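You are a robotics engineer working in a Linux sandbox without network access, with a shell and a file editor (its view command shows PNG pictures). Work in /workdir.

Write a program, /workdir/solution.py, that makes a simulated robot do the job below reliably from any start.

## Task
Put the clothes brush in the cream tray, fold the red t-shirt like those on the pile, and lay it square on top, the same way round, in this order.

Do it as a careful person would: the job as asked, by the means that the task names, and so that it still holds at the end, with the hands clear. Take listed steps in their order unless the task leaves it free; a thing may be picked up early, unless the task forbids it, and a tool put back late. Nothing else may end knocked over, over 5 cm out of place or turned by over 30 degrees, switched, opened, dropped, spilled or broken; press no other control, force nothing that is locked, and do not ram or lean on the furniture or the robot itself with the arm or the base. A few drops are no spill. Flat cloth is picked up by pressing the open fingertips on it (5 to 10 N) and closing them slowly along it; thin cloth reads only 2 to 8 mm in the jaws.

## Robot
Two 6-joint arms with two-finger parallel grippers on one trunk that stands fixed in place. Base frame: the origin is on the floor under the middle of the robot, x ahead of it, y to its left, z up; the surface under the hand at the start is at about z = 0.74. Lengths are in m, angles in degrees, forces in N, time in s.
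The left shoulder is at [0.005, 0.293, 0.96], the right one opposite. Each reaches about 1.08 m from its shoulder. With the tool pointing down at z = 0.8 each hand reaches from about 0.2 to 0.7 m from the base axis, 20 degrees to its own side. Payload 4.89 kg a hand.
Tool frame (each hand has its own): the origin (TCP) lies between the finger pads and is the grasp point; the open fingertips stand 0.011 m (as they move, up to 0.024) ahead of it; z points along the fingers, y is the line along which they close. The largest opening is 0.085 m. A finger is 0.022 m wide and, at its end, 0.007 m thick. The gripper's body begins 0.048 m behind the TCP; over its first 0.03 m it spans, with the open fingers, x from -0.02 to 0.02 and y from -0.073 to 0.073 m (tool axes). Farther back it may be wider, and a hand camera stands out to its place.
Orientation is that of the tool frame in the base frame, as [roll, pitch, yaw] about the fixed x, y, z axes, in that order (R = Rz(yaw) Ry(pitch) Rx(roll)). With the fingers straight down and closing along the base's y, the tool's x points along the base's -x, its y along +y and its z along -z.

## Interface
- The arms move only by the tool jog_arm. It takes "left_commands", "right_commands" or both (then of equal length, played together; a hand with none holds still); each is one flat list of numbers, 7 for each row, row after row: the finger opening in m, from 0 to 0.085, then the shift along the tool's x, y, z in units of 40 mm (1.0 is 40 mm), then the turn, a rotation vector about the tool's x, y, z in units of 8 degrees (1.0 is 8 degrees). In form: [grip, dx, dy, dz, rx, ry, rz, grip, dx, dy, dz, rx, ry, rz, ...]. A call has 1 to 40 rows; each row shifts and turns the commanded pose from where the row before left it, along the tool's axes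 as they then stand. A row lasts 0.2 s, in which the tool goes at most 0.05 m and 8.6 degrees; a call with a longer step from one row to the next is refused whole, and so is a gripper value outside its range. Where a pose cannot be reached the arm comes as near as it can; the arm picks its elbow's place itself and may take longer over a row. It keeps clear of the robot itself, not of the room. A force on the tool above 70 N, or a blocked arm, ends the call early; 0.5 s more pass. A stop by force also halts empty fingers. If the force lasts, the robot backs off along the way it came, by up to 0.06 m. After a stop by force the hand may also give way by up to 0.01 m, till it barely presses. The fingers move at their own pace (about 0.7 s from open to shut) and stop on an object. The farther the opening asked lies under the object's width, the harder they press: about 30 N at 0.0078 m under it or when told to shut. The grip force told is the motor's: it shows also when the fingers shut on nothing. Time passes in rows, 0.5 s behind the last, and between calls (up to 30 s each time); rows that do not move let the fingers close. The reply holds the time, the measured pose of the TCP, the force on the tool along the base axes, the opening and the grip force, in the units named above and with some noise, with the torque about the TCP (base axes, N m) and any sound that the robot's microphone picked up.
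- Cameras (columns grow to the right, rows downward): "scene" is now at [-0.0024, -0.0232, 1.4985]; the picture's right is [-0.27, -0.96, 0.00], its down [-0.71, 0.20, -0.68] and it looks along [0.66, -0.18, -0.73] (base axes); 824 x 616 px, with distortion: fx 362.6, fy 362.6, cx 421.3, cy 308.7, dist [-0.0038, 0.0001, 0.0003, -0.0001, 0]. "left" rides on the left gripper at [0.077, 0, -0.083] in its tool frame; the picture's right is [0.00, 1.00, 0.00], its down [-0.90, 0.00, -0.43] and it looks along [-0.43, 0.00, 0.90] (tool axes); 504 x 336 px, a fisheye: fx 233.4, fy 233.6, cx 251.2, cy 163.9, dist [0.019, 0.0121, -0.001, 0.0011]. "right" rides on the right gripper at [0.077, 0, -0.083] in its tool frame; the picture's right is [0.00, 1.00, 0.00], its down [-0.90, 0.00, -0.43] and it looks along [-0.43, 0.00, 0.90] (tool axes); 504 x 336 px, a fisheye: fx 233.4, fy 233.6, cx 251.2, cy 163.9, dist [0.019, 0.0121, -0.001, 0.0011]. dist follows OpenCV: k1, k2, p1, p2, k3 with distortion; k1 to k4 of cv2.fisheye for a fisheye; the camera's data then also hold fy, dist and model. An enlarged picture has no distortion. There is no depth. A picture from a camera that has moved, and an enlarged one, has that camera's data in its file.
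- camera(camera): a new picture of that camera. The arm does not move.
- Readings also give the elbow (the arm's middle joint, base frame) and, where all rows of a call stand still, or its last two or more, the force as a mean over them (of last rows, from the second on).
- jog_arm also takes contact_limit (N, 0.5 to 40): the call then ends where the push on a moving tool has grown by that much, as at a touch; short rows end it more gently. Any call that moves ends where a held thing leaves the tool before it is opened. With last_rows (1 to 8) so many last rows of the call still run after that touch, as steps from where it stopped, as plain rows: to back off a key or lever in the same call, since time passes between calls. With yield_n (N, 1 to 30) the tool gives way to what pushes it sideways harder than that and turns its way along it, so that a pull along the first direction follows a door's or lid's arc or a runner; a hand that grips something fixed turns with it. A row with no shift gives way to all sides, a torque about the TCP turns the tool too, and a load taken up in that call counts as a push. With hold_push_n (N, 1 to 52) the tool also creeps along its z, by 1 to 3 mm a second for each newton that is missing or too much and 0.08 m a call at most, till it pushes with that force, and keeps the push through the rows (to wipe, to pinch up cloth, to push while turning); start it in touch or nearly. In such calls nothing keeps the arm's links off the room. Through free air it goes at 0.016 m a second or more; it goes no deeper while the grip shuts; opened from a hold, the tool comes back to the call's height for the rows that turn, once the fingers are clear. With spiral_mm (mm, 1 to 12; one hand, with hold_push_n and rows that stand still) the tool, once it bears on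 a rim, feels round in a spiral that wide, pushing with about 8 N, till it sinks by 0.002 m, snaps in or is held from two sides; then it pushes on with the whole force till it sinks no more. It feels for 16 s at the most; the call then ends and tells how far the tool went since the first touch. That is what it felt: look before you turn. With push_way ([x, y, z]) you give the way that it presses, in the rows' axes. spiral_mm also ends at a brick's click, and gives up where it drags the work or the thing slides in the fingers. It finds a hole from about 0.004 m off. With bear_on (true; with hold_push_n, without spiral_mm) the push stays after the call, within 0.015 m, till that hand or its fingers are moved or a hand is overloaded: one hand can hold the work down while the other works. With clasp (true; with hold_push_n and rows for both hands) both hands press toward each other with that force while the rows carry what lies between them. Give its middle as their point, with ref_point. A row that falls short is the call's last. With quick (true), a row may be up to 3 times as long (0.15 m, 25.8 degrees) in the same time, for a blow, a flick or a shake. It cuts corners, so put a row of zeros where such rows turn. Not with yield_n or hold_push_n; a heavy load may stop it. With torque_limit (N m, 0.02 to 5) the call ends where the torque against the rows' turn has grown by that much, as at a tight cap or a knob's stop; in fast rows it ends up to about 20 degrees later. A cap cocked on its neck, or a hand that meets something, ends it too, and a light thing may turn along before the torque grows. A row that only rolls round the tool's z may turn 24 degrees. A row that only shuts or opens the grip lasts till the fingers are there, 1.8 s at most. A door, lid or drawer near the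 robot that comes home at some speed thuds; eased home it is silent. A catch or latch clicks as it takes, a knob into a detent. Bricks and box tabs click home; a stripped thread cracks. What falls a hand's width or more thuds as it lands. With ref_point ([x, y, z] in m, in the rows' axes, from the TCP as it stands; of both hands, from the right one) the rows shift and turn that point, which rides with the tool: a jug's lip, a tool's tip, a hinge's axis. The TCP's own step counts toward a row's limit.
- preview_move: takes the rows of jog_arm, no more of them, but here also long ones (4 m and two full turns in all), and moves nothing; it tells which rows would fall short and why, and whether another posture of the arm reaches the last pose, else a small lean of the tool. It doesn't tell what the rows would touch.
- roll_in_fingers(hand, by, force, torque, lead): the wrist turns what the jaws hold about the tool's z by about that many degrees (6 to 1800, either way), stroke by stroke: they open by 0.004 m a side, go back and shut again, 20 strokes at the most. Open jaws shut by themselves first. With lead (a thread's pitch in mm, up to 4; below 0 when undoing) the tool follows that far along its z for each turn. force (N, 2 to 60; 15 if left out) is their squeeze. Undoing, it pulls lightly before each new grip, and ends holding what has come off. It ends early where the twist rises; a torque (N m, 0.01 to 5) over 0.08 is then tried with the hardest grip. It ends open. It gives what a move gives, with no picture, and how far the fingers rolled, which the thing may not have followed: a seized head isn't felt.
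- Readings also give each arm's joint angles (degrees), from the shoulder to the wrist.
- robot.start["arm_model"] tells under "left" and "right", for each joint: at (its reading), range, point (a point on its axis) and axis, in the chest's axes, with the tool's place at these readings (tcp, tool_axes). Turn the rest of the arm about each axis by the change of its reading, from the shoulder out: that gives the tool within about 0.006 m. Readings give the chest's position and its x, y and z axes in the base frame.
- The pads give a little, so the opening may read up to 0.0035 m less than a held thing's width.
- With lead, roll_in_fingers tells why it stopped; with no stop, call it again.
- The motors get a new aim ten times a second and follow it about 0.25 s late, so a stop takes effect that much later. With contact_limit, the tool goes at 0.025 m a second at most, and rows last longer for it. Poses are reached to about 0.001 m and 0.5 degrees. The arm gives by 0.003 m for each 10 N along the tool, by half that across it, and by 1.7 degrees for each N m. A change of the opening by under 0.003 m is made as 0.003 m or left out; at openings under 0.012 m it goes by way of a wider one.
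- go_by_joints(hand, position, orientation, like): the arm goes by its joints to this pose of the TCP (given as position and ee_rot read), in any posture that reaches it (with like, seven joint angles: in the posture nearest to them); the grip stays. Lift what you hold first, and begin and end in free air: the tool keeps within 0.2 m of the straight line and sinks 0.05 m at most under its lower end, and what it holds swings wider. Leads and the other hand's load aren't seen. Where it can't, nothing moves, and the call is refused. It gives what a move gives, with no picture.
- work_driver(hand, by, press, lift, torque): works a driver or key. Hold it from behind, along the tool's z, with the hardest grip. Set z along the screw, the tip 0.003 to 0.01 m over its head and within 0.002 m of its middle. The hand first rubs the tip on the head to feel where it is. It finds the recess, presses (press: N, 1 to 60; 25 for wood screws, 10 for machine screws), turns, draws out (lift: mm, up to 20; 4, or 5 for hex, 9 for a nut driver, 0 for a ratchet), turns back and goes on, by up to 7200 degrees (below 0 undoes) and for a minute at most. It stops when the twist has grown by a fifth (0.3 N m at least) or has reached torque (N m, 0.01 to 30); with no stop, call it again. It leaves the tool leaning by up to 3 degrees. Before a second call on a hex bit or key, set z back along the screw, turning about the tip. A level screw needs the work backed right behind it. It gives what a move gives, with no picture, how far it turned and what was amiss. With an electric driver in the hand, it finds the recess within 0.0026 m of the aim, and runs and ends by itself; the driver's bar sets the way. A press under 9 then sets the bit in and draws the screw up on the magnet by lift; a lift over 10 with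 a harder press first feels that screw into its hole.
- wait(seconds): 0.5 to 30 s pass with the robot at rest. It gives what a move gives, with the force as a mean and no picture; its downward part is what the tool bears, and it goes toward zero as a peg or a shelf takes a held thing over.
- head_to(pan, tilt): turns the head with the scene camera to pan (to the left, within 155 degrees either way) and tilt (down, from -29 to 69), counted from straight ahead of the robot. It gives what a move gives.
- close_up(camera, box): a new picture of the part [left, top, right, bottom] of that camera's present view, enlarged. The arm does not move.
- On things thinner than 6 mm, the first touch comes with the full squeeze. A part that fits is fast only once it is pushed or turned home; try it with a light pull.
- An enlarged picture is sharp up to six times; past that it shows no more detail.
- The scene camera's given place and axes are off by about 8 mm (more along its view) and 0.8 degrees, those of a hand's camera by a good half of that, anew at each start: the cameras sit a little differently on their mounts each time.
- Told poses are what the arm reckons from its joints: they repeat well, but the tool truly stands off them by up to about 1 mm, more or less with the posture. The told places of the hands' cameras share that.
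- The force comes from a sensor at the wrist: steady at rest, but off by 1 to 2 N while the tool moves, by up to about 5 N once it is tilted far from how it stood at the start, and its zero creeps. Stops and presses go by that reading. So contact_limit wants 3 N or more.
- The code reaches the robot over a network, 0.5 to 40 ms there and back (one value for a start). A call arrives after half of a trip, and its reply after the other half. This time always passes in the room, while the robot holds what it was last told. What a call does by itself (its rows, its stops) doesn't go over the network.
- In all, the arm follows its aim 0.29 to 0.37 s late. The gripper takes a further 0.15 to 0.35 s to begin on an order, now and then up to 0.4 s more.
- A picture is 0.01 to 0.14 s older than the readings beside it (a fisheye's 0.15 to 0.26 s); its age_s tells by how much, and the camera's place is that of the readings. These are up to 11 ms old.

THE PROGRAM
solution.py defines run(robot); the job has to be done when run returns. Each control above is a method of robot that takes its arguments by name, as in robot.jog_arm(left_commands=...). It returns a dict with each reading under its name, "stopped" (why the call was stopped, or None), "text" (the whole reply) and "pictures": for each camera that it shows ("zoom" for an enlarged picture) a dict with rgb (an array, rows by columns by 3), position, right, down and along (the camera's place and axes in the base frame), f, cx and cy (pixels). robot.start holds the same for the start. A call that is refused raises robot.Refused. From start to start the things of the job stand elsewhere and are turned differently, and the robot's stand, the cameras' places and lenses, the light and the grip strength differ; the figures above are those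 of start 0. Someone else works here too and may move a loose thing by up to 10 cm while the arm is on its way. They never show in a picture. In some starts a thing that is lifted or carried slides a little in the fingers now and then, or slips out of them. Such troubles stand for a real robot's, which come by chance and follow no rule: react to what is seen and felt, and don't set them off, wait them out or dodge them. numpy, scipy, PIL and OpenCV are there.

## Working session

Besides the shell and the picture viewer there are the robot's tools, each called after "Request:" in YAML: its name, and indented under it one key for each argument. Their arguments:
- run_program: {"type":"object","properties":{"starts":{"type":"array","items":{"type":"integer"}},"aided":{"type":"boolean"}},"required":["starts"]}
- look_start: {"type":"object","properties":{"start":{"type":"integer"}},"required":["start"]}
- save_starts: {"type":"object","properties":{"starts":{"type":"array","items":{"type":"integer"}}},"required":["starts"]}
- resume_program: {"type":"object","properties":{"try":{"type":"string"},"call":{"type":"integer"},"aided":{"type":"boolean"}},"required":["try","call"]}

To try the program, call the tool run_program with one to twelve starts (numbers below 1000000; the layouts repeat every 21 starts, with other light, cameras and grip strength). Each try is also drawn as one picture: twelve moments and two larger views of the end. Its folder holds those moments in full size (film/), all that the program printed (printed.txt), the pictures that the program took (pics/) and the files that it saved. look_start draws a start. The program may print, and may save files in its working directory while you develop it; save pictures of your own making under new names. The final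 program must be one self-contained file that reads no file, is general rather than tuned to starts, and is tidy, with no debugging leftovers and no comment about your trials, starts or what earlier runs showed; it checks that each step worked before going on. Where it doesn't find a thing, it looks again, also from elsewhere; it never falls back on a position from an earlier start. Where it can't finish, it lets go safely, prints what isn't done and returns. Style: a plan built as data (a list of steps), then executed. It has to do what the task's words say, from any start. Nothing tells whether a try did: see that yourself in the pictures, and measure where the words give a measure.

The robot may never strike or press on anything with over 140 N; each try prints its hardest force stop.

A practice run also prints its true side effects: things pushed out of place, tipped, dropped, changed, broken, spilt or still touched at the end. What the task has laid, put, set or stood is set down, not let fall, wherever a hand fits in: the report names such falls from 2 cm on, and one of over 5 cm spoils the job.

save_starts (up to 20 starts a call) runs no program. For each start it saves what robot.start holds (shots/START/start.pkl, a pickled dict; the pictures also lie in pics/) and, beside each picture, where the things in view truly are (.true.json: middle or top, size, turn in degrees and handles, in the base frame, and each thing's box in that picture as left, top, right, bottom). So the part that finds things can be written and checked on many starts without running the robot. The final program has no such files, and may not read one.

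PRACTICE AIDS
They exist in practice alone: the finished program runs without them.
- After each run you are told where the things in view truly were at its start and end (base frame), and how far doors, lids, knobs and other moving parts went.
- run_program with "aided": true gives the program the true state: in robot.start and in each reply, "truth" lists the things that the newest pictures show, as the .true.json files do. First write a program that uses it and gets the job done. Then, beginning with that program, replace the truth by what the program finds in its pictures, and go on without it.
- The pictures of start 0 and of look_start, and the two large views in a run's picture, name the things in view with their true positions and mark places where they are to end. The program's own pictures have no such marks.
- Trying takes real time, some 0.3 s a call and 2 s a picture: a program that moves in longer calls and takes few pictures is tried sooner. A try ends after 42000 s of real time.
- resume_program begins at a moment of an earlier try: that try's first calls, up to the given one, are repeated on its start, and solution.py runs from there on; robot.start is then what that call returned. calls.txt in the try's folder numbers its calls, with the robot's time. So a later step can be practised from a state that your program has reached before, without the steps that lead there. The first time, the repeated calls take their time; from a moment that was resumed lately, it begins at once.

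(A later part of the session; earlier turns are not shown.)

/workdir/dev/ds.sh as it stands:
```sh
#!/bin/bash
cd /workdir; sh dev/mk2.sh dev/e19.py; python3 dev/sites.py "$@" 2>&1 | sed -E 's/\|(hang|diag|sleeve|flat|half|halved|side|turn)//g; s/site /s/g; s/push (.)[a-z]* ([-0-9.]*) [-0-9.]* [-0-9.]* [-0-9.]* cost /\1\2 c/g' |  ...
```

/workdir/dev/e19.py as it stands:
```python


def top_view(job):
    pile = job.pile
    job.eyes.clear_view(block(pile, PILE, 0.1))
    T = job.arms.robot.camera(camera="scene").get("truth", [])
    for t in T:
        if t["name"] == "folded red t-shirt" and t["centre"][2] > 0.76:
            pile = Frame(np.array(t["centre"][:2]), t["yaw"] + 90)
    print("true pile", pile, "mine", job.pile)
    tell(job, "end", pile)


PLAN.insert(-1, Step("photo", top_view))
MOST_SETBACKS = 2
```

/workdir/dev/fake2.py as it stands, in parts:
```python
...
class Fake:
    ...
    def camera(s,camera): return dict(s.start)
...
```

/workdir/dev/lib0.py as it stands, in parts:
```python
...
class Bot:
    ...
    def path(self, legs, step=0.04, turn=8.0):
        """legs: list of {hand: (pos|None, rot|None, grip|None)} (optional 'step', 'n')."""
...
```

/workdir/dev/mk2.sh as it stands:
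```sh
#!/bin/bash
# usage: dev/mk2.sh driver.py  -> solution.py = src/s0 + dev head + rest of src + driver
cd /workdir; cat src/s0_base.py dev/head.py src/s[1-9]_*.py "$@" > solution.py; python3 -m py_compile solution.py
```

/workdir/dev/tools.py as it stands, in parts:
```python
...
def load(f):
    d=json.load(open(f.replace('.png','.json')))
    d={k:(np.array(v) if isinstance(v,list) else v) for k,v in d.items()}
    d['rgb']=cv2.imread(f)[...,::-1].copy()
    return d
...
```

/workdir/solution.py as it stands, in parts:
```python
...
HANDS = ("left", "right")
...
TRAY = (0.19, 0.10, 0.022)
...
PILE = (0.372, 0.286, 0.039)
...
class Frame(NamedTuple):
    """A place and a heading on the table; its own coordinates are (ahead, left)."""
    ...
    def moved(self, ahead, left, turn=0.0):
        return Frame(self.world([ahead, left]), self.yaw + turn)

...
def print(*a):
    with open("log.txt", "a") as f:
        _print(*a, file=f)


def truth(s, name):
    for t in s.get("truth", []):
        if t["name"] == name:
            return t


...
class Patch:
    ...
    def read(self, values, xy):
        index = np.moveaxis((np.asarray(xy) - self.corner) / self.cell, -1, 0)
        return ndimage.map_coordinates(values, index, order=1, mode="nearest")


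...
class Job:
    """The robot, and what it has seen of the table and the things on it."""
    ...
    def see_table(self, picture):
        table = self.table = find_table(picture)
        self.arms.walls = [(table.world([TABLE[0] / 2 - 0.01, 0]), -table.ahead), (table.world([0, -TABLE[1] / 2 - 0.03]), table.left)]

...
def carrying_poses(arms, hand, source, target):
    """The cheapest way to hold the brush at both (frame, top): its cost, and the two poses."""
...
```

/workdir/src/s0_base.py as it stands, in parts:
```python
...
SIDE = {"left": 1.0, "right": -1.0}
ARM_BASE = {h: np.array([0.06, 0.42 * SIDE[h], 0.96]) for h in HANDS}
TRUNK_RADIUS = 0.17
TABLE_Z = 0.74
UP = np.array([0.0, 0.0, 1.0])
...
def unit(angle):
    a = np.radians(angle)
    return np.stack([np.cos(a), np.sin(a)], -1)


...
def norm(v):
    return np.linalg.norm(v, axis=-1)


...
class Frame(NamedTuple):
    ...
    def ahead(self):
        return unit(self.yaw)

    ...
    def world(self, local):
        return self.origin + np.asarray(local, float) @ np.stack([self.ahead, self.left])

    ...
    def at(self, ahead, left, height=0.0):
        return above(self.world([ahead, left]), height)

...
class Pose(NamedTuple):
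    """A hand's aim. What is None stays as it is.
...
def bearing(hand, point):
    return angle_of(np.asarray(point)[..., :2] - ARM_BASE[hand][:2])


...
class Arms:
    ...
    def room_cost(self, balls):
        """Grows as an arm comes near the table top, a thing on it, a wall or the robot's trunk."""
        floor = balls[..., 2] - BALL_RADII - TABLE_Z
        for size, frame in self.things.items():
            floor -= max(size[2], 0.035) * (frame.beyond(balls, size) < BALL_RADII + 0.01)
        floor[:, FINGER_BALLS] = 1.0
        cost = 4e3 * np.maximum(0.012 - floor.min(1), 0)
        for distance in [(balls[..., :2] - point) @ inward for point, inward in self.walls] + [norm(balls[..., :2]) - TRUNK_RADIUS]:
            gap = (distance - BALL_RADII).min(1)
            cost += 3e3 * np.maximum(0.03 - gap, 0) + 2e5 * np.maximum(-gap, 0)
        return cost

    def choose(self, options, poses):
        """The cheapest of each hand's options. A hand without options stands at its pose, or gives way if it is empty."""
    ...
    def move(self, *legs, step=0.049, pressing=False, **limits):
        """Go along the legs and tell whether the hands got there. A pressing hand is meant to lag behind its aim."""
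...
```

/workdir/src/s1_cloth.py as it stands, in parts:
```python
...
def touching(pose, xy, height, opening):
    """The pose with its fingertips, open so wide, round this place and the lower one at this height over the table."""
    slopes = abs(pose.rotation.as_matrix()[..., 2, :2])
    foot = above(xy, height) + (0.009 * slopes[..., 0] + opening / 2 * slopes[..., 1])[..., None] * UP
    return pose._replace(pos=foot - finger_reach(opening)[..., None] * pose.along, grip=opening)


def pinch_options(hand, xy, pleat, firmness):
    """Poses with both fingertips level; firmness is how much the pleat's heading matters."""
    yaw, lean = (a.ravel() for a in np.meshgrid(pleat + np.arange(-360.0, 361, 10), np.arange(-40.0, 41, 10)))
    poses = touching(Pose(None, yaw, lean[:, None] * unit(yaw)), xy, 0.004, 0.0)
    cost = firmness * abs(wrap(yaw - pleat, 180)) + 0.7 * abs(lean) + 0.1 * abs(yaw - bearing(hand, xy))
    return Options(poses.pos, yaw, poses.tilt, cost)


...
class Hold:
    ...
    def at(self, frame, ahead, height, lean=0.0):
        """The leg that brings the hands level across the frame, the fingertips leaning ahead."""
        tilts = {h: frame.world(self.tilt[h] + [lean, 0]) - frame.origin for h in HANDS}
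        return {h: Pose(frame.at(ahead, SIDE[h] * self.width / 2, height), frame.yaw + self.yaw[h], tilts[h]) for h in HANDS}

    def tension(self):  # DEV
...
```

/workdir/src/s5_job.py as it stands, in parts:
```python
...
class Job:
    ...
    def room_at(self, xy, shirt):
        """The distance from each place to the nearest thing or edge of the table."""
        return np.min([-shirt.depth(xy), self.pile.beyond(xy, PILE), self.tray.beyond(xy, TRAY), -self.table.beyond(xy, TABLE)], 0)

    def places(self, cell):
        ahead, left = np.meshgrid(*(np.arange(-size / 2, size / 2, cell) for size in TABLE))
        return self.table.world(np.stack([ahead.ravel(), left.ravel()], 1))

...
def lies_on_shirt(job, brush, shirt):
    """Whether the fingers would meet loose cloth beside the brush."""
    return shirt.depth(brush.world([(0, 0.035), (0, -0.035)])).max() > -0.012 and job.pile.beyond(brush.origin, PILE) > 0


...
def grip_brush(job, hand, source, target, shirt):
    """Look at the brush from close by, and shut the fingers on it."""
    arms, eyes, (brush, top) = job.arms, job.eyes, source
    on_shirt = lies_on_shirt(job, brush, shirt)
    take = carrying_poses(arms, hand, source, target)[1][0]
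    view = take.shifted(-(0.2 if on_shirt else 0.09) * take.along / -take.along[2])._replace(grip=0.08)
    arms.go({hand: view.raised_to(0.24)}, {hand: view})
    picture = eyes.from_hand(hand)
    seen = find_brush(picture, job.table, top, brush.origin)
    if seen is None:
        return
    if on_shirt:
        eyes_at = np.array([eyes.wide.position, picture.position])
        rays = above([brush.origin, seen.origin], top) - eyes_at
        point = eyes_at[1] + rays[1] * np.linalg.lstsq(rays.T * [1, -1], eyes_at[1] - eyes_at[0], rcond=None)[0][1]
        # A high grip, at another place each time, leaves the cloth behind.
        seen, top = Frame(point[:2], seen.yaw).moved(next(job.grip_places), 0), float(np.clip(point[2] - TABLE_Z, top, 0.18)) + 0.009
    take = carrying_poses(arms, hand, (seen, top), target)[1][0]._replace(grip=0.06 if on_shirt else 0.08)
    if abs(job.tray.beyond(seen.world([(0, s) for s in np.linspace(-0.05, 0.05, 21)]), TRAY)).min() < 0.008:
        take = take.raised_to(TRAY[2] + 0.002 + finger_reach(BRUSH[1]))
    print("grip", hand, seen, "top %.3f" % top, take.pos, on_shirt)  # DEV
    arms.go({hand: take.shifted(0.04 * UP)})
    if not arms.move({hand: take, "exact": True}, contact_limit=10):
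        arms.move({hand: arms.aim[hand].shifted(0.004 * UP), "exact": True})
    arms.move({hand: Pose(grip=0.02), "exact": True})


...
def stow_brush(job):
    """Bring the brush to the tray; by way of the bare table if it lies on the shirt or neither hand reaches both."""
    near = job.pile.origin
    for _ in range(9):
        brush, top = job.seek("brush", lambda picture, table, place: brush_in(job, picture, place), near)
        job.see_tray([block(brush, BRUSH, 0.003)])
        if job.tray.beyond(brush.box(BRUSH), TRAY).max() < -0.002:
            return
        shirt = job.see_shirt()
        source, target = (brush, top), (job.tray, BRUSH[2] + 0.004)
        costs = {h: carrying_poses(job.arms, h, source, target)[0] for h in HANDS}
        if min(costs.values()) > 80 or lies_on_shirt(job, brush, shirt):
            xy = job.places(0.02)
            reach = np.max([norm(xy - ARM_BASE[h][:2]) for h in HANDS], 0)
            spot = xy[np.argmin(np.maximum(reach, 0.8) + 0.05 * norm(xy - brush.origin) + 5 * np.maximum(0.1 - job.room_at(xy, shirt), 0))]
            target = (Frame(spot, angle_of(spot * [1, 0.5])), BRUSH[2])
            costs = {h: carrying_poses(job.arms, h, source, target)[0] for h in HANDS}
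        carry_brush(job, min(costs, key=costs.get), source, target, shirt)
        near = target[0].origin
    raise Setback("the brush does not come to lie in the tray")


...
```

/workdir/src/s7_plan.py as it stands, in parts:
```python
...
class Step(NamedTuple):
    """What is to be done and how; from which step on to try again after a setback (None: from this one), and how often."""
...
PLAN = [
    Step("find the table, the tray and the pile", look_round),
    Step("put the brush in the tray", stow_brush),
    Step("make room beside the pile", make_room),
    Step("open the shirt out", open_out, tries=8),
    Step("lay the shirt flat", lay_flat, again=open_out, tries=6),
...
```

```bash
cd /workdir && sh dev/mk2.sh dev/e19.py && cat > /tmp/t_c.py <<'E'
import sys, os, json, numpy as np
sys.path.insert(0,'/workdir/dev'); os.chdir('/tmp')
import fake2
G={}; exec(open('/workdir/solution.py').read(),G)
globals().update({k:v for k,v in G.items() if k!='print'})
Ls=json.load(open('/workdir/dev/layouts.json'))
for i in range(20):
    L=Ls[str(i)]
    r=fake2.Fake(i); job=Job(r); job.see_table(job.eyes.wide)
    job.tray=Frame(np.array(L['tray'][:2]),L['a']); job.pile=Frame(np.array(L['pile']),L['pile_yaw'])
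    job.arms.things={TRAY:job.tray,PILE:job.pile}
    t=truth(r.start,'clothes brush'); b=(Frame(np.array(t['centre'][:2]),t['yaw']+90) if t else job.pile.moved(-.04,.07,10),0.069)
    out=[]
    for R in (0.17,0.12,-1):
        G['TRUNK_RADIUS']=R
        out.append([round(carrying_poses(job.arms,h,b,(job.tray,0.034))[0]) for h in HANDS])
    print(i,np.round(job.tray.origin,2),np.round(b[0].origin,2),out)
E
python3 /tmp/t_c.py; grep -n "STOPPED" data/034/44/log.txt | head -5; grep -n "rough" data/034/44/log.txt | head
```

```text
0 [0.58 0.17] [ 0.69 -0.65] [[27279, 80], [18688, 5], [15555, 5]]
1 [0.69 0.48] [ 0.72 -0.33] [[7460, 17486], [1406, 8837], [1327, 5902]]
2 [0.58 0.55] [ 0.62 -0.28] [[3492, 22423], [29, 12660], [15, 7036]]
3 [0.58 0.26] [ 0.61 -0.43] [[14236, 2246], [5660, 11], [2029, 1]]
4 [0.62 0.33] [ 0.79 -0.49] [[18416, 7510], [10952, 98], [9937, 18]]
5 [0.55 0.56] [ 0.61 -0.27] [[2846, 25208], [17, 15058], [8, 6899]]
6 [0.75 0.37] [ 0.7  -0.33] [[7145, 10049], [173, 3205], [87, 3126]]
7 [ 0.83 -0.14] [ 0.32 -0.74] [[49474, 5], [39324, 5], [9230, 5]]
8 [0.55 0.39] [ 0.66 -0.37] [[9022, 13017], [3269, 3318], [1791, 29]]
9 [0.62 0.42] [ 0.74 -0.42] [[13615, 13767], [4342, 4753], [4055, 1059]]
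10 [0.68 0.41] [ 0.8  -0.36] [[9340, 13237], [4038, 4524], [4011, 2504]]
11 [0.64 0.47] [ 0.85 -0.33] [[9329, 18781], [8008, 8643], [7989, 3734]]
12 [0.47 0.65] [ 0.52 -0.05] [[19, 32607], [9, 22457], [9, 9215]]
13 [0.65 0.35] [ 0.74 -0.39] [[11447, 8594], [3130, 523], [3050, 41]]
14 [0.45 0.35] [ 0.61 -0.32] [[6968, 10198], [129, 896], [57, 4]]
15 [0.51 0.42] [ 0.71 -0.32] [[5801, 15581], [1043, 5543], [956, 33]]
16 [0.59 0.31] [ 0.75 -0.39] [[11598, 5818], [5322, 59], [4982, 9]]
17 [0.61 0.58] [ 0.73 -0.14] [[33, 26930], [7, 16780], [7, 7677]]
18 [0.73 0.48] [ 0.68 -0.39] [[9388, 17576], [4989, 9227], [3869, 7245]]
19 [0.5  0.41] [ 0.57 -0.38] [[9918, 13296], [2623, 4240], [79, 42]]
38:STOPPED 89.9 None ["right hand out of reach, approached as far as the arm can: row 13 (row 13: the arm would meet the robot's body; short by 0.018 m and 2.0 degrees)"]
42:STOPPED 91.5 None ["right hand out of reach, approached as far as the arm can: row 2 (row 2: the arm would meet the robot's body; short by 0.023 m and 0.0 degrees)"]
45:STOPPED 96.0 None ["right hand out of reach, approached as far as the arm can: row 2 (row 2: the arm would meet the robot's body; short by 0.033 m and 4.0 degrees)"]
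49:STOPPED 97.5 None ["right hand out of reach, approached as far as the arm can: row 2 (row 2: the arm would meet the robot's body; short by 0.023 m and 0.0 degrees)"]
52:STOPPED 102.0 None ["right hand out of reach, approached as far as the arm can: row 2 (row 2: the arm would meet the robot's body; short by 0.034 m and 4.0 degrees)"]
32:rough 0.520 {'left': Pose(pos=array([0.562, 0.444, 0.96 ]), yaw=-106.5, tilt=array([-17.041, -57.529]), grip=0.085)}
```

```bash
cd /workdir && sed -n 25,56p data/034/44/log.txt | cut -c1-260; grep -l "robot's body" data/*/*/log.txt; ls data/034/44 | head; grep -n "" data/034/44/calls.txt | sed -n 60,70p | cut -c1-200
```

```text
   box [0.377 0.291] contrast 0.80 Frame(origin=array([ 0.646, -0.353]), yaw=-7.0)
   print 1214 [ 0.622 -0.347] [0.025 0.039] -3.6
   box [0.377 0.291] contrast 0.80 Frame(origin=array([ 0.648, -0.354]), yaw=-7.0)
   print 1213 [ 0.622 -0.347] [0.025 0.039] -3.3
== open_out 47.9
grab 0.11 area 0.055 0.0044 59.0
   site 11 Frame(origin=array([0.522, 0.142]), yaw=-66.5)
rough 0.520 {'left': Pose(pos=array([0.562, 0.444, 0.96 ]), yaw=-106.5, tilt=array([-17.041, -57.529]), grip=0.085)}
hang 0.476 t 71.3 real 465 | l [0.563, 0.445, 0.96] y-106 t[-17.0, -57.0] F[-0.4, 0.1, 2.1] o0.0851 g0.1 | r [0.647, -0.143, 1.047] y51 t[0.0, 0.0] F[1.4, 0.5, -0.6] o0.0044 g29.7
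     truth [[0.549, -0.144, 0.744], [0.613, -0.236, 0.854], [0.61, -0.035, 0.741], [0.43, 0.109, 0.742], [0.673, 0.047, 0.742]] 0.21 1.07 
pinch {'left': (-74, 0, 'z 0.0000', 9.5, 0.0044, 29.9)} 77.7
   lifted {'left': (0.0044, 30.6)}
   site 1 Frame(origin=array([0.54, 0.17]), yaw=53.5)
STOPPED 89.9 None ["right hand out of reach, approached as far as the arm can: row 13 (row 13: the arm would meet the robot's body; short by 0.018 m and 2.0 degrees)"]
Could not open the shirt out: a move with the shirt was cut short (out of reach).
failed t 89.9 real 839 | l [0.488, 0.13, 1.589] y-28 t[40.0, -24.0] F[1.6, 0.2, -0.7] o0.0044 g30.1 | r [0.191, 0.028, 0.992] y17 t[52.0, 12.0] F[0.8, 0.3, -0.7] o0.0851 g0.0
     truth [[0.489, 0.11, 1.02], [0.535, 0.08, 0.861], [0.5, 0.157, 1.019], [0.451, 0.118, 1.483], [0.445, 0.137, 1.357]] 0.1 1.591 
STOPPED 91.5 None ["right hand out of reach, approached as far as the arm can: row 2 (row 2: the arm would meet the robot's body; short by 0.023 m and 0.0 degrees)"]
== open_out 92.4
   site 1 Frame(origin=array([0.54, 0.17]), yaw=53.5)
STOPPED 96.0 None ["right hand out of reach, approached as far as the arm can: row 2 (row 2: the arm would meet the robot's body; short by 0.033 m and 4.0 degrees)"]
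Could not open the shirt out: a move with the shirt was cut short (out of reach).
failed t 96.0 real 945 | l [0.49, 0.13, 1.586] y-27 t[40.0, -24.0] F[1.6, 0.5, -0.5] o0.0044 g30.5 | r [0.191, 0.027, 0.996] y17 t[52.0, 12.0] F[0.4, -0.3, -1.0] o0.0851 g0.0
     truth [[0.491, 0.111, 1.016], [0.538, 0.081, 0.857], [0.503, 0.158, 1.015], [0.453, 0.118, 1.48], [0.448, 0.139, 1.354]] 0.1 1.587 
STOPPED 97.5 None ["right hand out of reach, approached as far as the arm can: row 2 (row 2: the arm would meet the robot's body; short by 0.023 m and 0.0 degrees)"]
== open_out 98.4
   site 1 Frame(origin=array([0.54, 0.17]), yaw=53.5)
STOPPED 102.0 None ["right hand out of reach, approached as far as the arm can: row 2 (row 2: the arm would meet the robot's body; short by 0.034 m and 4.0 degrees)"]
Could not open the shirt out: a move with the shirt was cut short (out of reach).
failed t 102.0 real 1049 | l [0.49, 0.13, 1.586] y-28 t[40.0, -24.0] F[1.7, 0.6, -0.7] o0.0044 g29.4 | r [0.191, 0.028, 1.0] y17 t[52.0, 12.0] F[-0.1, -0.4, -1.1] o0.0851 g0.0
     truth [[0.491, 0.111, 1.017], [0.537, 0.08, 0.857], [0.504, 0.157, 1.015], [0.453, 0.119, 1.48], [0.448, 0.14, 1.354]] 0.1 1.587 
STOPPED 103.8 None ["right hand out of reach, approached as far as the arm can: row 2 (row 2: the arm would meet the robot's body; short by 0.023 m and 0.0 degrees)"]
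data/034/44/log.txt
calls.txt
log.txt
pics
printed.txt
60:60 89.9 s jog_arm
61:61 89.9 s camera
62:62 91.5 s jog_arm
63:63 92.4 s jog_arm
64:64 94.1 s jog_arm
65:65 94.2 s camera
66:66 96.0 s jog_arm
67:67 96.0 s camera
68:68 97.5 s jog_arm
69:69 98.4 s jog_arm
70:70 100.2 s jog_arm
```

```bash
cd /workdir && ls; ls tries 2>/dev/null | tail -3; ls runs 2>/dev/null | tail -3
```

```text
__pycache__
data
dev
pics
runs
shots
solution.py
src
start0
034_start54
034_start55
034_start61
```

```bash
cd /workdir && ls runs/034_start44 runs/034_start44/film; cat dev/mont.py | head -20
```

```text
runs/034_start44:
calls.txt
film
film.png
log.txt
pics
printed.txt
solution.py

runs/034_start44/film:
00_0s.png
01_2s.png
02_13s.png
03_40s.png
04_57s.png
05_63s.png
06_71s.png
07_83s.png
08_90s.png
09_100s.png
10_109s.png
11_115s.png
import sys
from PIL import Image, ImageDraw
out, cols, w = sys.argv[1], int(sys.argv[2]), int(sys.argv[3])
ims=[Image.open(f).convert('RGB') for f in sys.argv[4:]]
ims=[i.resize((w,int(i.height*w/i.width)),Image.LANCZOS) for i in ims]
h=max(i.height for i in ims)
W=Image.new('RGB',(cols*w,h*((len(ims)+cols-1)//cols)))
for k,(i,f) in enumerate(zip(ims,sys.argv[4:])):
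    W.paste(i,((k%cols)*w,(k//cols)*h))
    ImageDraw.Draw(W).text(((k%cols)*w+3,(k//cols)*h+2),'/'.join(f.split('/')[-3:])[-45:].replace('runs/','').replace('.png','').replace('.jpg',''),fill=(255,255,0))
W.save(out)
```

View /workdir/runs/034_start44/film/08_90s.png

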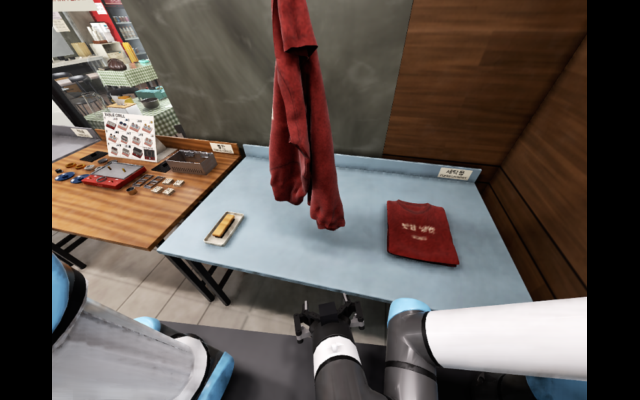

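```bash
cd /workdir && cat dev/sub.py | head -20 && python3 - <<'E'
import sys; sys.path.insert(0,'dev')
import re
def sub(f,a,b):
    s=open(f).read(); assert s.count(a)==1,(f,a,s.count(a)); open(f,'w').write(s.replace(a,b))
sub('src/s0_base.py','TRUNK_RADIUS = 0.17\n','MAST, MAST_RADIUS = np.array([-0.12, 0.0]), 0.09\n')
sub('src/s0_base.py','[norm(balls[..., :2]) - TRUNK_RADIUS]','[norm(balls[..., :2] - MAST) - MAST_RADIUS]')
sub('src/s0_base.py',"a wall or the robot's trunk","a wall or the head's mast")
sub('src/s5_job.py','''        if min(costs.values()) > 80 or lies_on_shirt(job, brush, shirt):
            xy = job.places(0.02)
            reach = np.max([norm(xy - ARM_BASE[h][:2]) for h in HANDS], 0)
            spot = xy[np.argmin(np.maximum(reach, 0.8) + 0.05 * norm(xy - brush.origin) + 5 * np.maximum(0.1 - job.room_at(xy, shirt), 0))]
''','''        on_shirt = lies_on_shirt(job, brush, shirt)
        if min(costs.values()) > 80 or on_shirt:
            xy = job.places(0.02)
            reach = np.max([norm(xy - ARM_BASE[h][:2]) for h in HANDS], 0)
            detour = norm(xy - (brush if on_shirt else job.tray).origin)
            spot = xy[np.argmin(np.maximum(reach, 0.8) + 0.05 * detour + 5 * np.maximum(0.1 - job.room_at(xy, shirt), 0))]
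''')
E
sh dev/mk2.sh dev/e19.py; python3 dev/t_way.py $(seq 0 19)
```

```text
def sub(path, a, b):
    path='/workdir/'+path
    s=open(path).read(); assert s.count(a)==1, (path, a, s.count(a)); open(path,'w').write(s.replace(a,b))
0 17 0; 1 24 0; 2 19 0; 3 14 0; 4 15 0; 5 18 0; 6 24 0; 7 13 0; 8 13 0; 9 29 0; 10 24 0; 11 25 0; 12 18 0; 13 16 0; 14 16 0; 15 14 0; 16 15 0; 17 16 0; 18 24 0; 19 17 0; 
```

View /tmp/m.png

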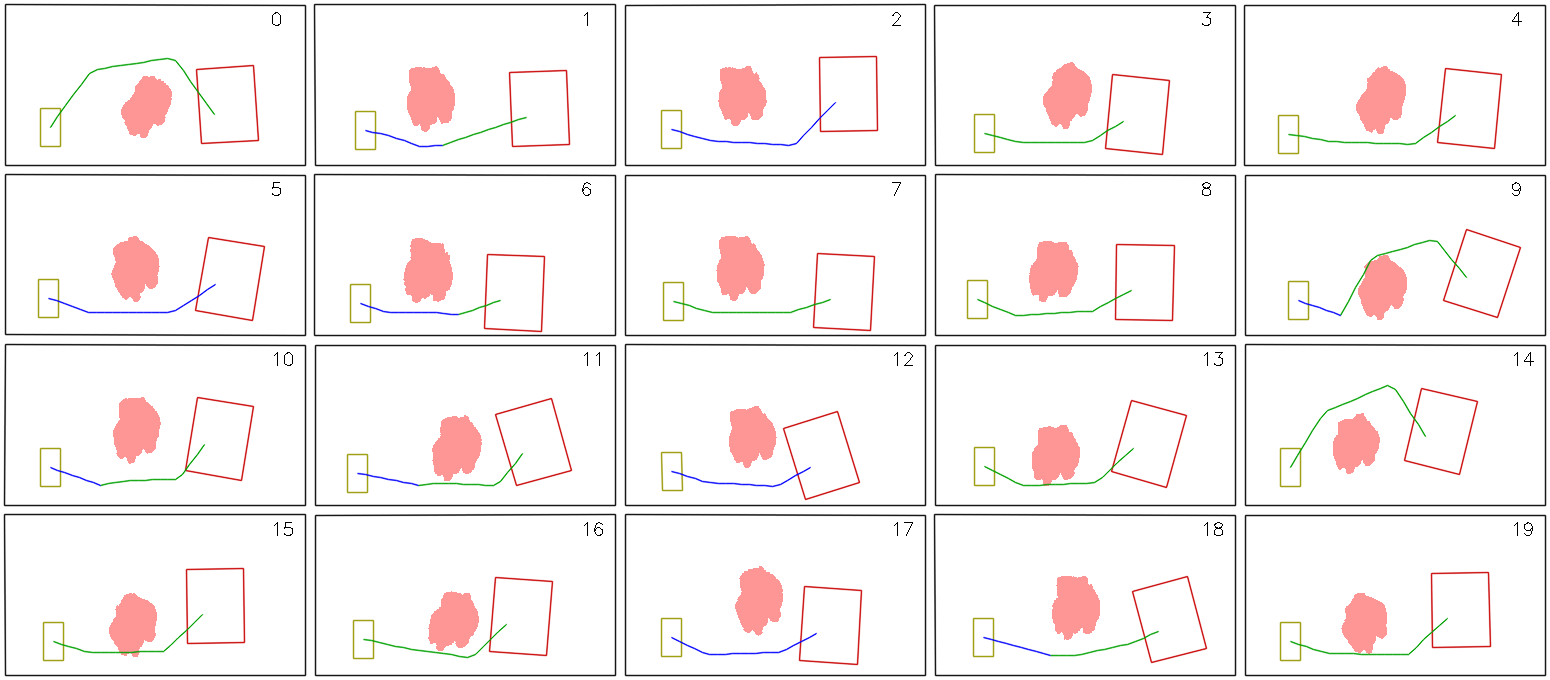

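```bash
cd /workdir && cat dev/sites.py && sh dev/ds.sh 2 19 7 0 12 4
```

```text
"""Dry run of the cloth stages with ideal perception; draws the sites."""
import sys, os, json, runpy, numpy as np, cv2
sys.path.insert(0,'/workdir/dev'); os.chdir('/tmp')
import fake2
G={}; exec(open('/workdir/solution.py').read(),G)
globals().update({k:G[k] for k in ('Frame','unit','HANDS','PILE','TRAY','TABLE','SIDE')})
Ls=json.load(open('/workdir/dev/layouts.json')); ims=[]
for i in sys.argv[1:]:
    L=Ls[i]; open('log.txt','w').close()
    r=fake2.Fake(int(i)); job=G['Job'](r); job.passes=2
    job.see_table(job.eyes.wide)
    job.tray=Frame(np.array(L['tray'][:2]),L['a']); job.pile=job.pile_home=Frame(np.array(L['pile']),L['pile_yaw'])
    im=np.full((200,310,3),255,np.uint8)
    def draw(P,c):
        q=job.table.local(P); cv2.polylines(im,[np.int32(np.c_[155-q[:,1]*200,85-q[:,0]*200])],True,c,1,cv2.LINE_AA)
    draw(job.table.box(TABLE),(0,0,0)); draw(job.tray.box(TRAY),(0,150,150)); draw(job.pile.box(PILE),(0,0,200))
    sites=[]; cols=[(200,200,200),(200,200,200),(0,180,0),(255,0,0),(200,0,200)]
    bs=job.best_site
    def best(outline,*a):
        s=bs(outline,*a); draw(s.world(outline),cols[len(sites)]); sites.append(s); return s
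    job.best_site=best
    class S: points=np.zeros((1,2))
    G['tell']=lambda job,tag='',f=None: G['print']('--',tag,job.arms.reply['time'])
    G['hang_length']=lambda *a:[0.6,0.78][len(sites)-1]
    job.shirt_in=lambda *a:S
    def take(job):
        p=G['truth'](r.start,'red t-shirt')['centre']; job.arms.move({'right':G['Pose']([p[0],p[1],1.04],20.,np.zeros(2),0.)}); job.arms.holding={'right'}
    G['take_up']=take
    G['find_tip']=lambda *a:(sites[-1].origin,sites[-1].yaw)
    G['find_sleeves']=lambda s,line,w:{'left':(line.world([-.12,.35]),line.yaw-75),'right':(line.world([-.44,0]),line.yaw)}
    G['square_up']=lambda s,f,st:(f,np.full((2,len(st)),.24))
    G['follow']=lambda s,f,o:f; S.patch=G['Patch']((0,0),.1,.01); S.depths=np.ones((20,20)); G['find_letters']=lambda *a:job.shirt.world(np.zeros((200,2)))
    S.extent=staticmethod(lambda *a:np.full(13,.363))
    def taut(self,most,f):
        self.width=0.75 if most>0.8 else 0.5 if most>0.7 else most-0.02
    G['Hold'].tauten=taut
    job.seek=lambda *a,**k:job.pile
    try:
        job.arms.things[TRAY]=job.tray; G['make_room'](job); draw(job.pile.box(PILE),(255,150,150))
        for st in ('open_out','lay_flat','fold_in_half','check_halved','draw_pile_near','fold_onto_pile'): G[st](job)
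        draw(job.pile.box(PILE),(0,100,255)); ov=sites[-1].local(job.pile.box(PILE))[[0,3],1].round(2); G['print']('-- ov%.2f,%.2f'%tuple(ov)); G['push_pile_back'](job)
    finally:
        T=open('log.txt').read().split('\n')
        out=[]; n={}
        for l in T:
            if '!!' in l: k=l.split()[1]; n[k]=n.get(k,0)+1
            elif l.startswith('--') or l.startswith('push') or 'site' in l:
                if n: out.append('!!'+str(n)); n={}
                out.append(' '.join(l.split()[:2]) if 'site' in l else l.split()[1] if l.startswith('--') else l)
        print(i,'t',round(r.t),'|'.join(out),n)
        open('log%s.txt'%i,'w').write('\n'.join(T))
    cv2.putText(im,i,(270,25),0,0.6,(0,0,0),1); ims.append(im[...,::-1])
import tools; tools.save('/tmp/m.png',ims,4)
2 t 122 s10|s2|s24|s15|s34|ov-0.38,-0.30 {}
19 t 145 r-0.064 c4|s5|s4|s17|s4|s28|r0.134 c18|ov-0.26,-0.25|r-0.070 c4 {}
7 t 184 r-0.069 c2|s14|s282|!!{'reach': 2}|s103|s55|!!{'reach': 11, 'arms': 1}|!!{'reach': 6, 'arms': 1}|s120|r0.359 c19|!!{'reach': 1}|ov-0.09,0.27|r-0.290 c4 {}
0 t 145 s2|s24|s30|s27|s62|r0.400 c33|ov0.06,0.03|r-0.400 c4 {}
12 t 143 r-0.206 c4|s11|s1|s48|s23|s98|r0.206 c57|ov-0.08,-0.23 {}
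4 t 140 s12|s14|s42|s47|s55|r0.280 c36|ov-0.10,-0.08|r-0.280 c4 {}
```

View /tmp/m.png

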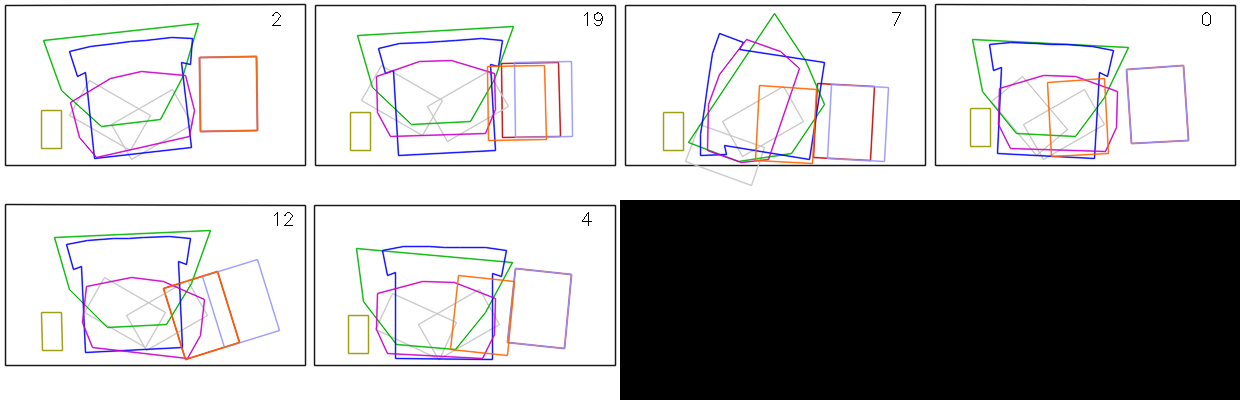

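```bash
cd /workdir && cat dev/fake2.py; cut -c1-220 /tmp/log7.txt
```

```text
"""Kinematics-only stand-in for catching errors before a slow run."""
import sys, os, pickle, json, runpy, time, numpy as np
from scipy.spatial.transform import Rotation as Rot
G={}
exec(''.join(open('/workdir/dev/lib%d.py'%i).read() for i in range(5)),G)
class Refused(Exception): pass
class Fake:
    Refused=Refused
    def __init__(s,i):
        s.start=pickle.load(open(f'/workdir/shots/{i}/start.pkl','rb'))
        T={}
        for c in ['scene','left','right']:
            for t in json.load(open(f'/workdir/shots/{i}/pics/000_{c}.true.json'))['things']: T[t['name']]=t
        s.start['truth']=list(T.values()); s.st=dict(s.start); s.t=0
    def log(s,*a):
        with open('log.txt','a') as f: print(*a,file=f)
    def jog_arm(s,contact_limit=None,**kw):
        st=dict(s.st); st['stopped']=None
        tr={h:[(np.array(st[h+'_position']),Rot.from_euler('xyz',st[h+'_ee_rot'],degrees=True))] for h in ('left','right')}
        for h in ('left','right'):
            c=kw.get(h+'_commands')
            if c is None: continue
            c=np.array(c).reshape(-1,7); assert 1<=len(c)<=40
            if contact_limit and contact_limit<5: c=c[:max(1,len(c)//3)]; st['stopped']='the force on the tool changed'
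            p=np.array(st[h+'_position']); R=Rot.from_euler('xyz',st[h+'_ee_rot'],degrees=True)
            for r in c:
                k=3 if kw.get('quick') else 1
                assert np.linalg.norm(r[1:4])*0.04<=0.05*k and np.linalg.norm(r[4:])*8<=8.6*k and 0<=r[0]<=0.085, r
                p=p+R.apply(r[1:4]*0.04); R=R*Rot.from_rotvec(np.radians(r[4:]*8))
                q=G['ik'](h,p,R); tr[h].append((p,R))
                if q is None or q[1]>0.812 or q[0][2]>160 or abs(q[0][5])>172: s.log('   !! reach',h,p.round(2),q)
            st[h+'_position']=p.tolist(); st[h+'_ee_rot']=R.as_euler('xyz',degrees=True).tolist(); st[h+'_opening']=max(0.005,round(float(r[0]),3)); n=len(c)
            tipz=(p+R.apply([0,0,G['tip'](r[0])]))[2]-0.009*np.hypot(*R.apply([0,0,1.])[:2])
            st[h+'_wrist_force']=[0,0,round(max(0,(0.7435-tipz)*3300),1)]
        gs=[]
        for k in range(1,n+1):
            B=[G['body'](h,*tr[h][min(k,len(tr[h])-1)]) for h in tr]
            if B[0] is not None and B[1] is not None: gs.append((G['gap'](*B),k))
        if gs and min(gs)[0]<0.01: s.log('   !! arms',np.round(min(gs),3),'t',s.t,[tr[h][min(min(gs)[1],len(tr[h])-1)][0].round(2) for h in tr])
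        s.t+=0.6+0.2*n; st['time']=round(s.t,1); s.st=st
        return st
    def camera(s,camera): return dict(s.start)
    def close_up(s,camera,box): return dict(s.start,pictures={'zoom':s.start['pictures'][camera]})
    def head_to(s,pan,tilt): s.t+=1.1; return s.st
    def wait(s,seconds): return s.st
if __name__=='__main__':
    os.chdir('/tmp')
    for i in sys.argv[1:]:
        open('log.txt','w').close()
        print('--- start',i)
        try: runpy.run_path('/workdir/solution.py')['run'](Fake(int(i)))
        finally: print(open('log.txt').read())
push right -0.069 0.000 0.0 30.0 cost 2
   site 14 Frame(origin=array([ 0.592, -0.41 ]), yaw=-101.25)
rough 0.600 {'left': Pose(pos=array([0.531, 0.005, 0.96 ]), yaw=-81.25, tilt=array([  9.127, -59.302]), grip=0.085)}
-- hang 0.600 19.0
pinch {'left': (-101, 40, 'z 0.0014', 7.1, 0.005, 0.0)} 25.6
   lifted {'left': (0.005, 0.0)}
   site 282 Frame(origin=array([ 0.479, -0.311]), yaw=28.75)
   !! reach right [ 0.27 -0.45  1.07] None
   !! reach right [ 0.26 -0.44  1.07] None
rough 0.780 {'right': Pose(pos=array([ 0.064, -0.248,  0.96 ]), yaw=-11.25, tilt=array([ 68.655, -13.656]), grip=0.085)}
-- hang 0.780 46.8
pinch {'right': (29, 10, 'z 0.0014', 7.1, 0.005, 0.2)} 56.8
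   lifted {'right': (0.005, 0.2)}
   site 103 Frame(origin=array([ 0.395, -0.656]), yaw=15)
-- diag hold 61.6
-- diag laid 72.4
sleeves {'left': (array([ 0.633, -0.23 ]), -60.0), 'right': (array([ 0.415, -0.651]), 15.0)}
   site 55 Frame(origin=array([ 0.433, -0.75 ]), yaw=40)
pinch {'left': (-60, 0, 'z 0.0014', 7.0, 0.005, 0.0), 'right': (15, 10, 'z 0.0014', 7.0, 0.005, 0.2)} 79.2
   lifted {'left': (0.005, 0.0), 'right': (0.005, 0.2)}
   !! reach left [ 0.26 -0.57  1.34] (array([ 66.393,  62.499,  12.356, 160.175,  69.469, 129.093]), 0.8122629059417689)
   !! reach left [ 0.24 -0.58  1.35] None
   !! reach left [ 0.24 -0.59  1.35] None
   !! arms [-0.035 32.   ] t 79.99999999999999 [array([ 0.3 , -0.54,  1.31]), array([ 0.57, -0.91,  1.3 ])]
   !! reach left [ 0.24 -0.59  1.35] None
   !! reach left [ 0.23 -0.59  1.36] None
   !! reach left [ 0.23 -0.6   1.36] None
   !! reach left [ 0.22 -0.6   1.36] None
   !! reach left [ 0.22 -0.6   1.37] None
   !! reach left [ 0.22 -0.61  1.37] None
   !! reach left [ 0.21 -0.61  1.37] None
   !! reach left [ 0.21 -0.61  1.38] None
-- sleeve hold 90.8
   !! reach left [ 0.2  -0.6   1.35] None
   !! reach left [ 0.2  -0.6   1.34] None
   !! reach left [ 0.21 -0.59  1.34] None
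   !! reach left [ 0.21 -0.59  1.34] None
   !! reach left [ 0.21 -0.58  1.33] None
   !! reach left [ 0.22 -0.58  1.33] (array([ 67.433,  63.166,   9.447, 152.901,  64.619, 128.94 ]), 0.8142296162922172)
   !! arms [-0.037 18.   ] t 90.79999999999998 [array([ 0.3 , -0.52,  1.28]), array([ 0.6 , -0.92,  1.28])]
-- flat laid 108.0
print 200 [[0.0, 0.0, 0.0], [0.0, 0.0, 0.0]]
   site 120 Frame(origin=array([ 0.531, -0.616]), yaw=29.375)
pinch {'left': (-50, 20, 'z 0.0014', 6.8, 0.005, 0.0), 'right': (-50, 0, 'z 0.0014', 6.8, 0.005, 0.2)} 116.2
   lifted {'left': (0.005, 0.0), 'right': (0.005, 0.2)}
-- half hold w 0.499 T 0.0 120.4
print 200 [[0.0, 0.0, 0.0], [0.0, 0.0, 0.0]]
length 0.382 [ 0.021  0.011  0.001 -0.017 -0.006 -0.003  0.    -0.003 -0.006 -0.017
  0.001  0.011  0.021]
-- halved 131.0
push right 0.359 -0.029 0.0 20.0 cost 19
pinch {'left': (-121, 40, 'z 0.0015', 6.6, 0.005, 0.0), 'right': (29, 30, 'z 0.0015', 6.6, 0.005, 0.2)} 150.6
   lifted {'left': (0.005, 0.0), 'right': (0.005, 0.2)}
   !! reach left [ 0.51 -0.54  1.2 ] None
-- side hold w 0.254 T 0.0 158.2
-- turn 163.0
-- ov-0.09,0.27
push right -0.290 0.029 0.0 30.0 cost 4
```

View /workdir/shots/7/pics/000_scene.png

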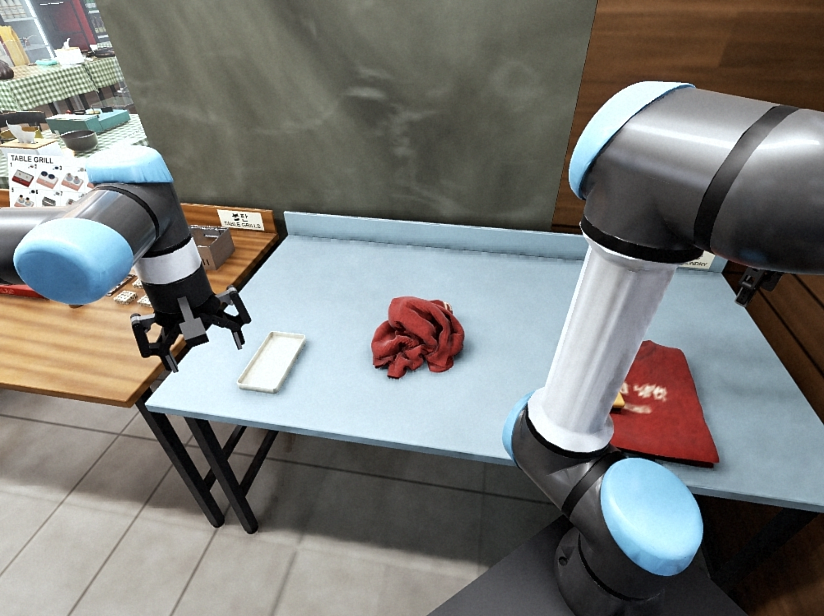

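```bash
cd /workdir && python3 - <<'E'
import sys; sys.path.insert(0,'dev')
from sub import sub
sub('src/s1_cloth.py','''        """The leg that brings the hands level across the frame, the fingertips leaning ahead."""
        tilts = {h: frame.world(self.tilt[h] + [lean, 0]) - frame.origin for h in HANDS}
        return {h: Pose(frame.at(ahead, SIDE[h] * self.width / 2, height), frame.yaw + self.yaw[h], tilts[h]) for h in HANDS}
''','''        """The leg that brings the hands level across the frame, or as near as both reach, the fingertips leaning ahead."""
        places = {h: frame.at(ahead, SIDE[h] * self.width / 2, height) for h in HANDS}
        short = sum(1.1 * max(norm(p - ARM_BASE[h]) - REACH, 0) * np.append(unit(bearing(h, p)), 0) for h, p in places.items())
        return {h: Pose(places[h] - short, frame.yaw + self.yaw[h], frame.world(self.tilt[h] + [lean, 0]) - frame.origin) for h in HANDS}
''')
sub('src/s0_base.py','MAST, MAST_RADIUS','REACH = 1.065\nMAST, MAST_RADIUS')
E
cp dev/e19.py dev/e25.py; sed -i 's/MOST_SETBACKS = 2/MOST_SETBACKS = 3/' dev/e25.py
cat >> dev/e25.py <<'E'


def pat(job):
    arms, pile = job.arms, job.pile
    for spot in ((-0.155, -0.11), (-0.155, 0.11), (0.1, -0.11)):
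        xy = pile.world(spot)
        pose = arms.choose({"right": pinch_options("right", xy, pile.yaw, 3)}, arms.aim)["right"]
        arms.move({"right": touching(pose, xy, 0.14, 0.03)}, {"right": touching(pose, xy, 0.09, 0.03), "exact": True})
        arms.move({"right": touching(pose, xy, 0.04, 0.03), "exact": True}, contact_limit=3, step=0.005)
        z = arms.aim["right"].pos[2] - 0.0234 - TABLE_Z
        arms.move({"right": touching(pose, xy, 0.14, 0.03), "exact": True}, step=0.03)
        t = truth(arms.robot.camera(camera="scene"), "red t-shirt")
        print("PAT", spot, "%.3f" % z, t and t["top_z"])
    top_view(job)


PLAN.append(Step("pat", pat))
E
sh dev/ds.sh 7 4 11 0; sh dev/mk2.sh dev/e25.py
```

```text
7 t 180 r-0.069 c2|s14|s282|!!{'reach': 2}|s103|s55|!!{'arms': 1}|!!{'reach': 1, 'arms': 1}|s120|r0.359 c19|ov-0.09,0.27|r-0.290 c4 {}
4 t 140 s12|s14|s42|s47|s55|r0.280 c36|ov-0.10,-0.08|r-0.280 c4 {}
11 t 148 r-0.079 c3|s19|s13|s103|s140|s139|r0.329 c103|ov0.04,-0.08|r-0.250 c4 {'arms': 1}
0 t 145 s2|s24|s30|s27|s62|r0.400 c33|ov0.06,0.03|r-0.400 c4 {}
```

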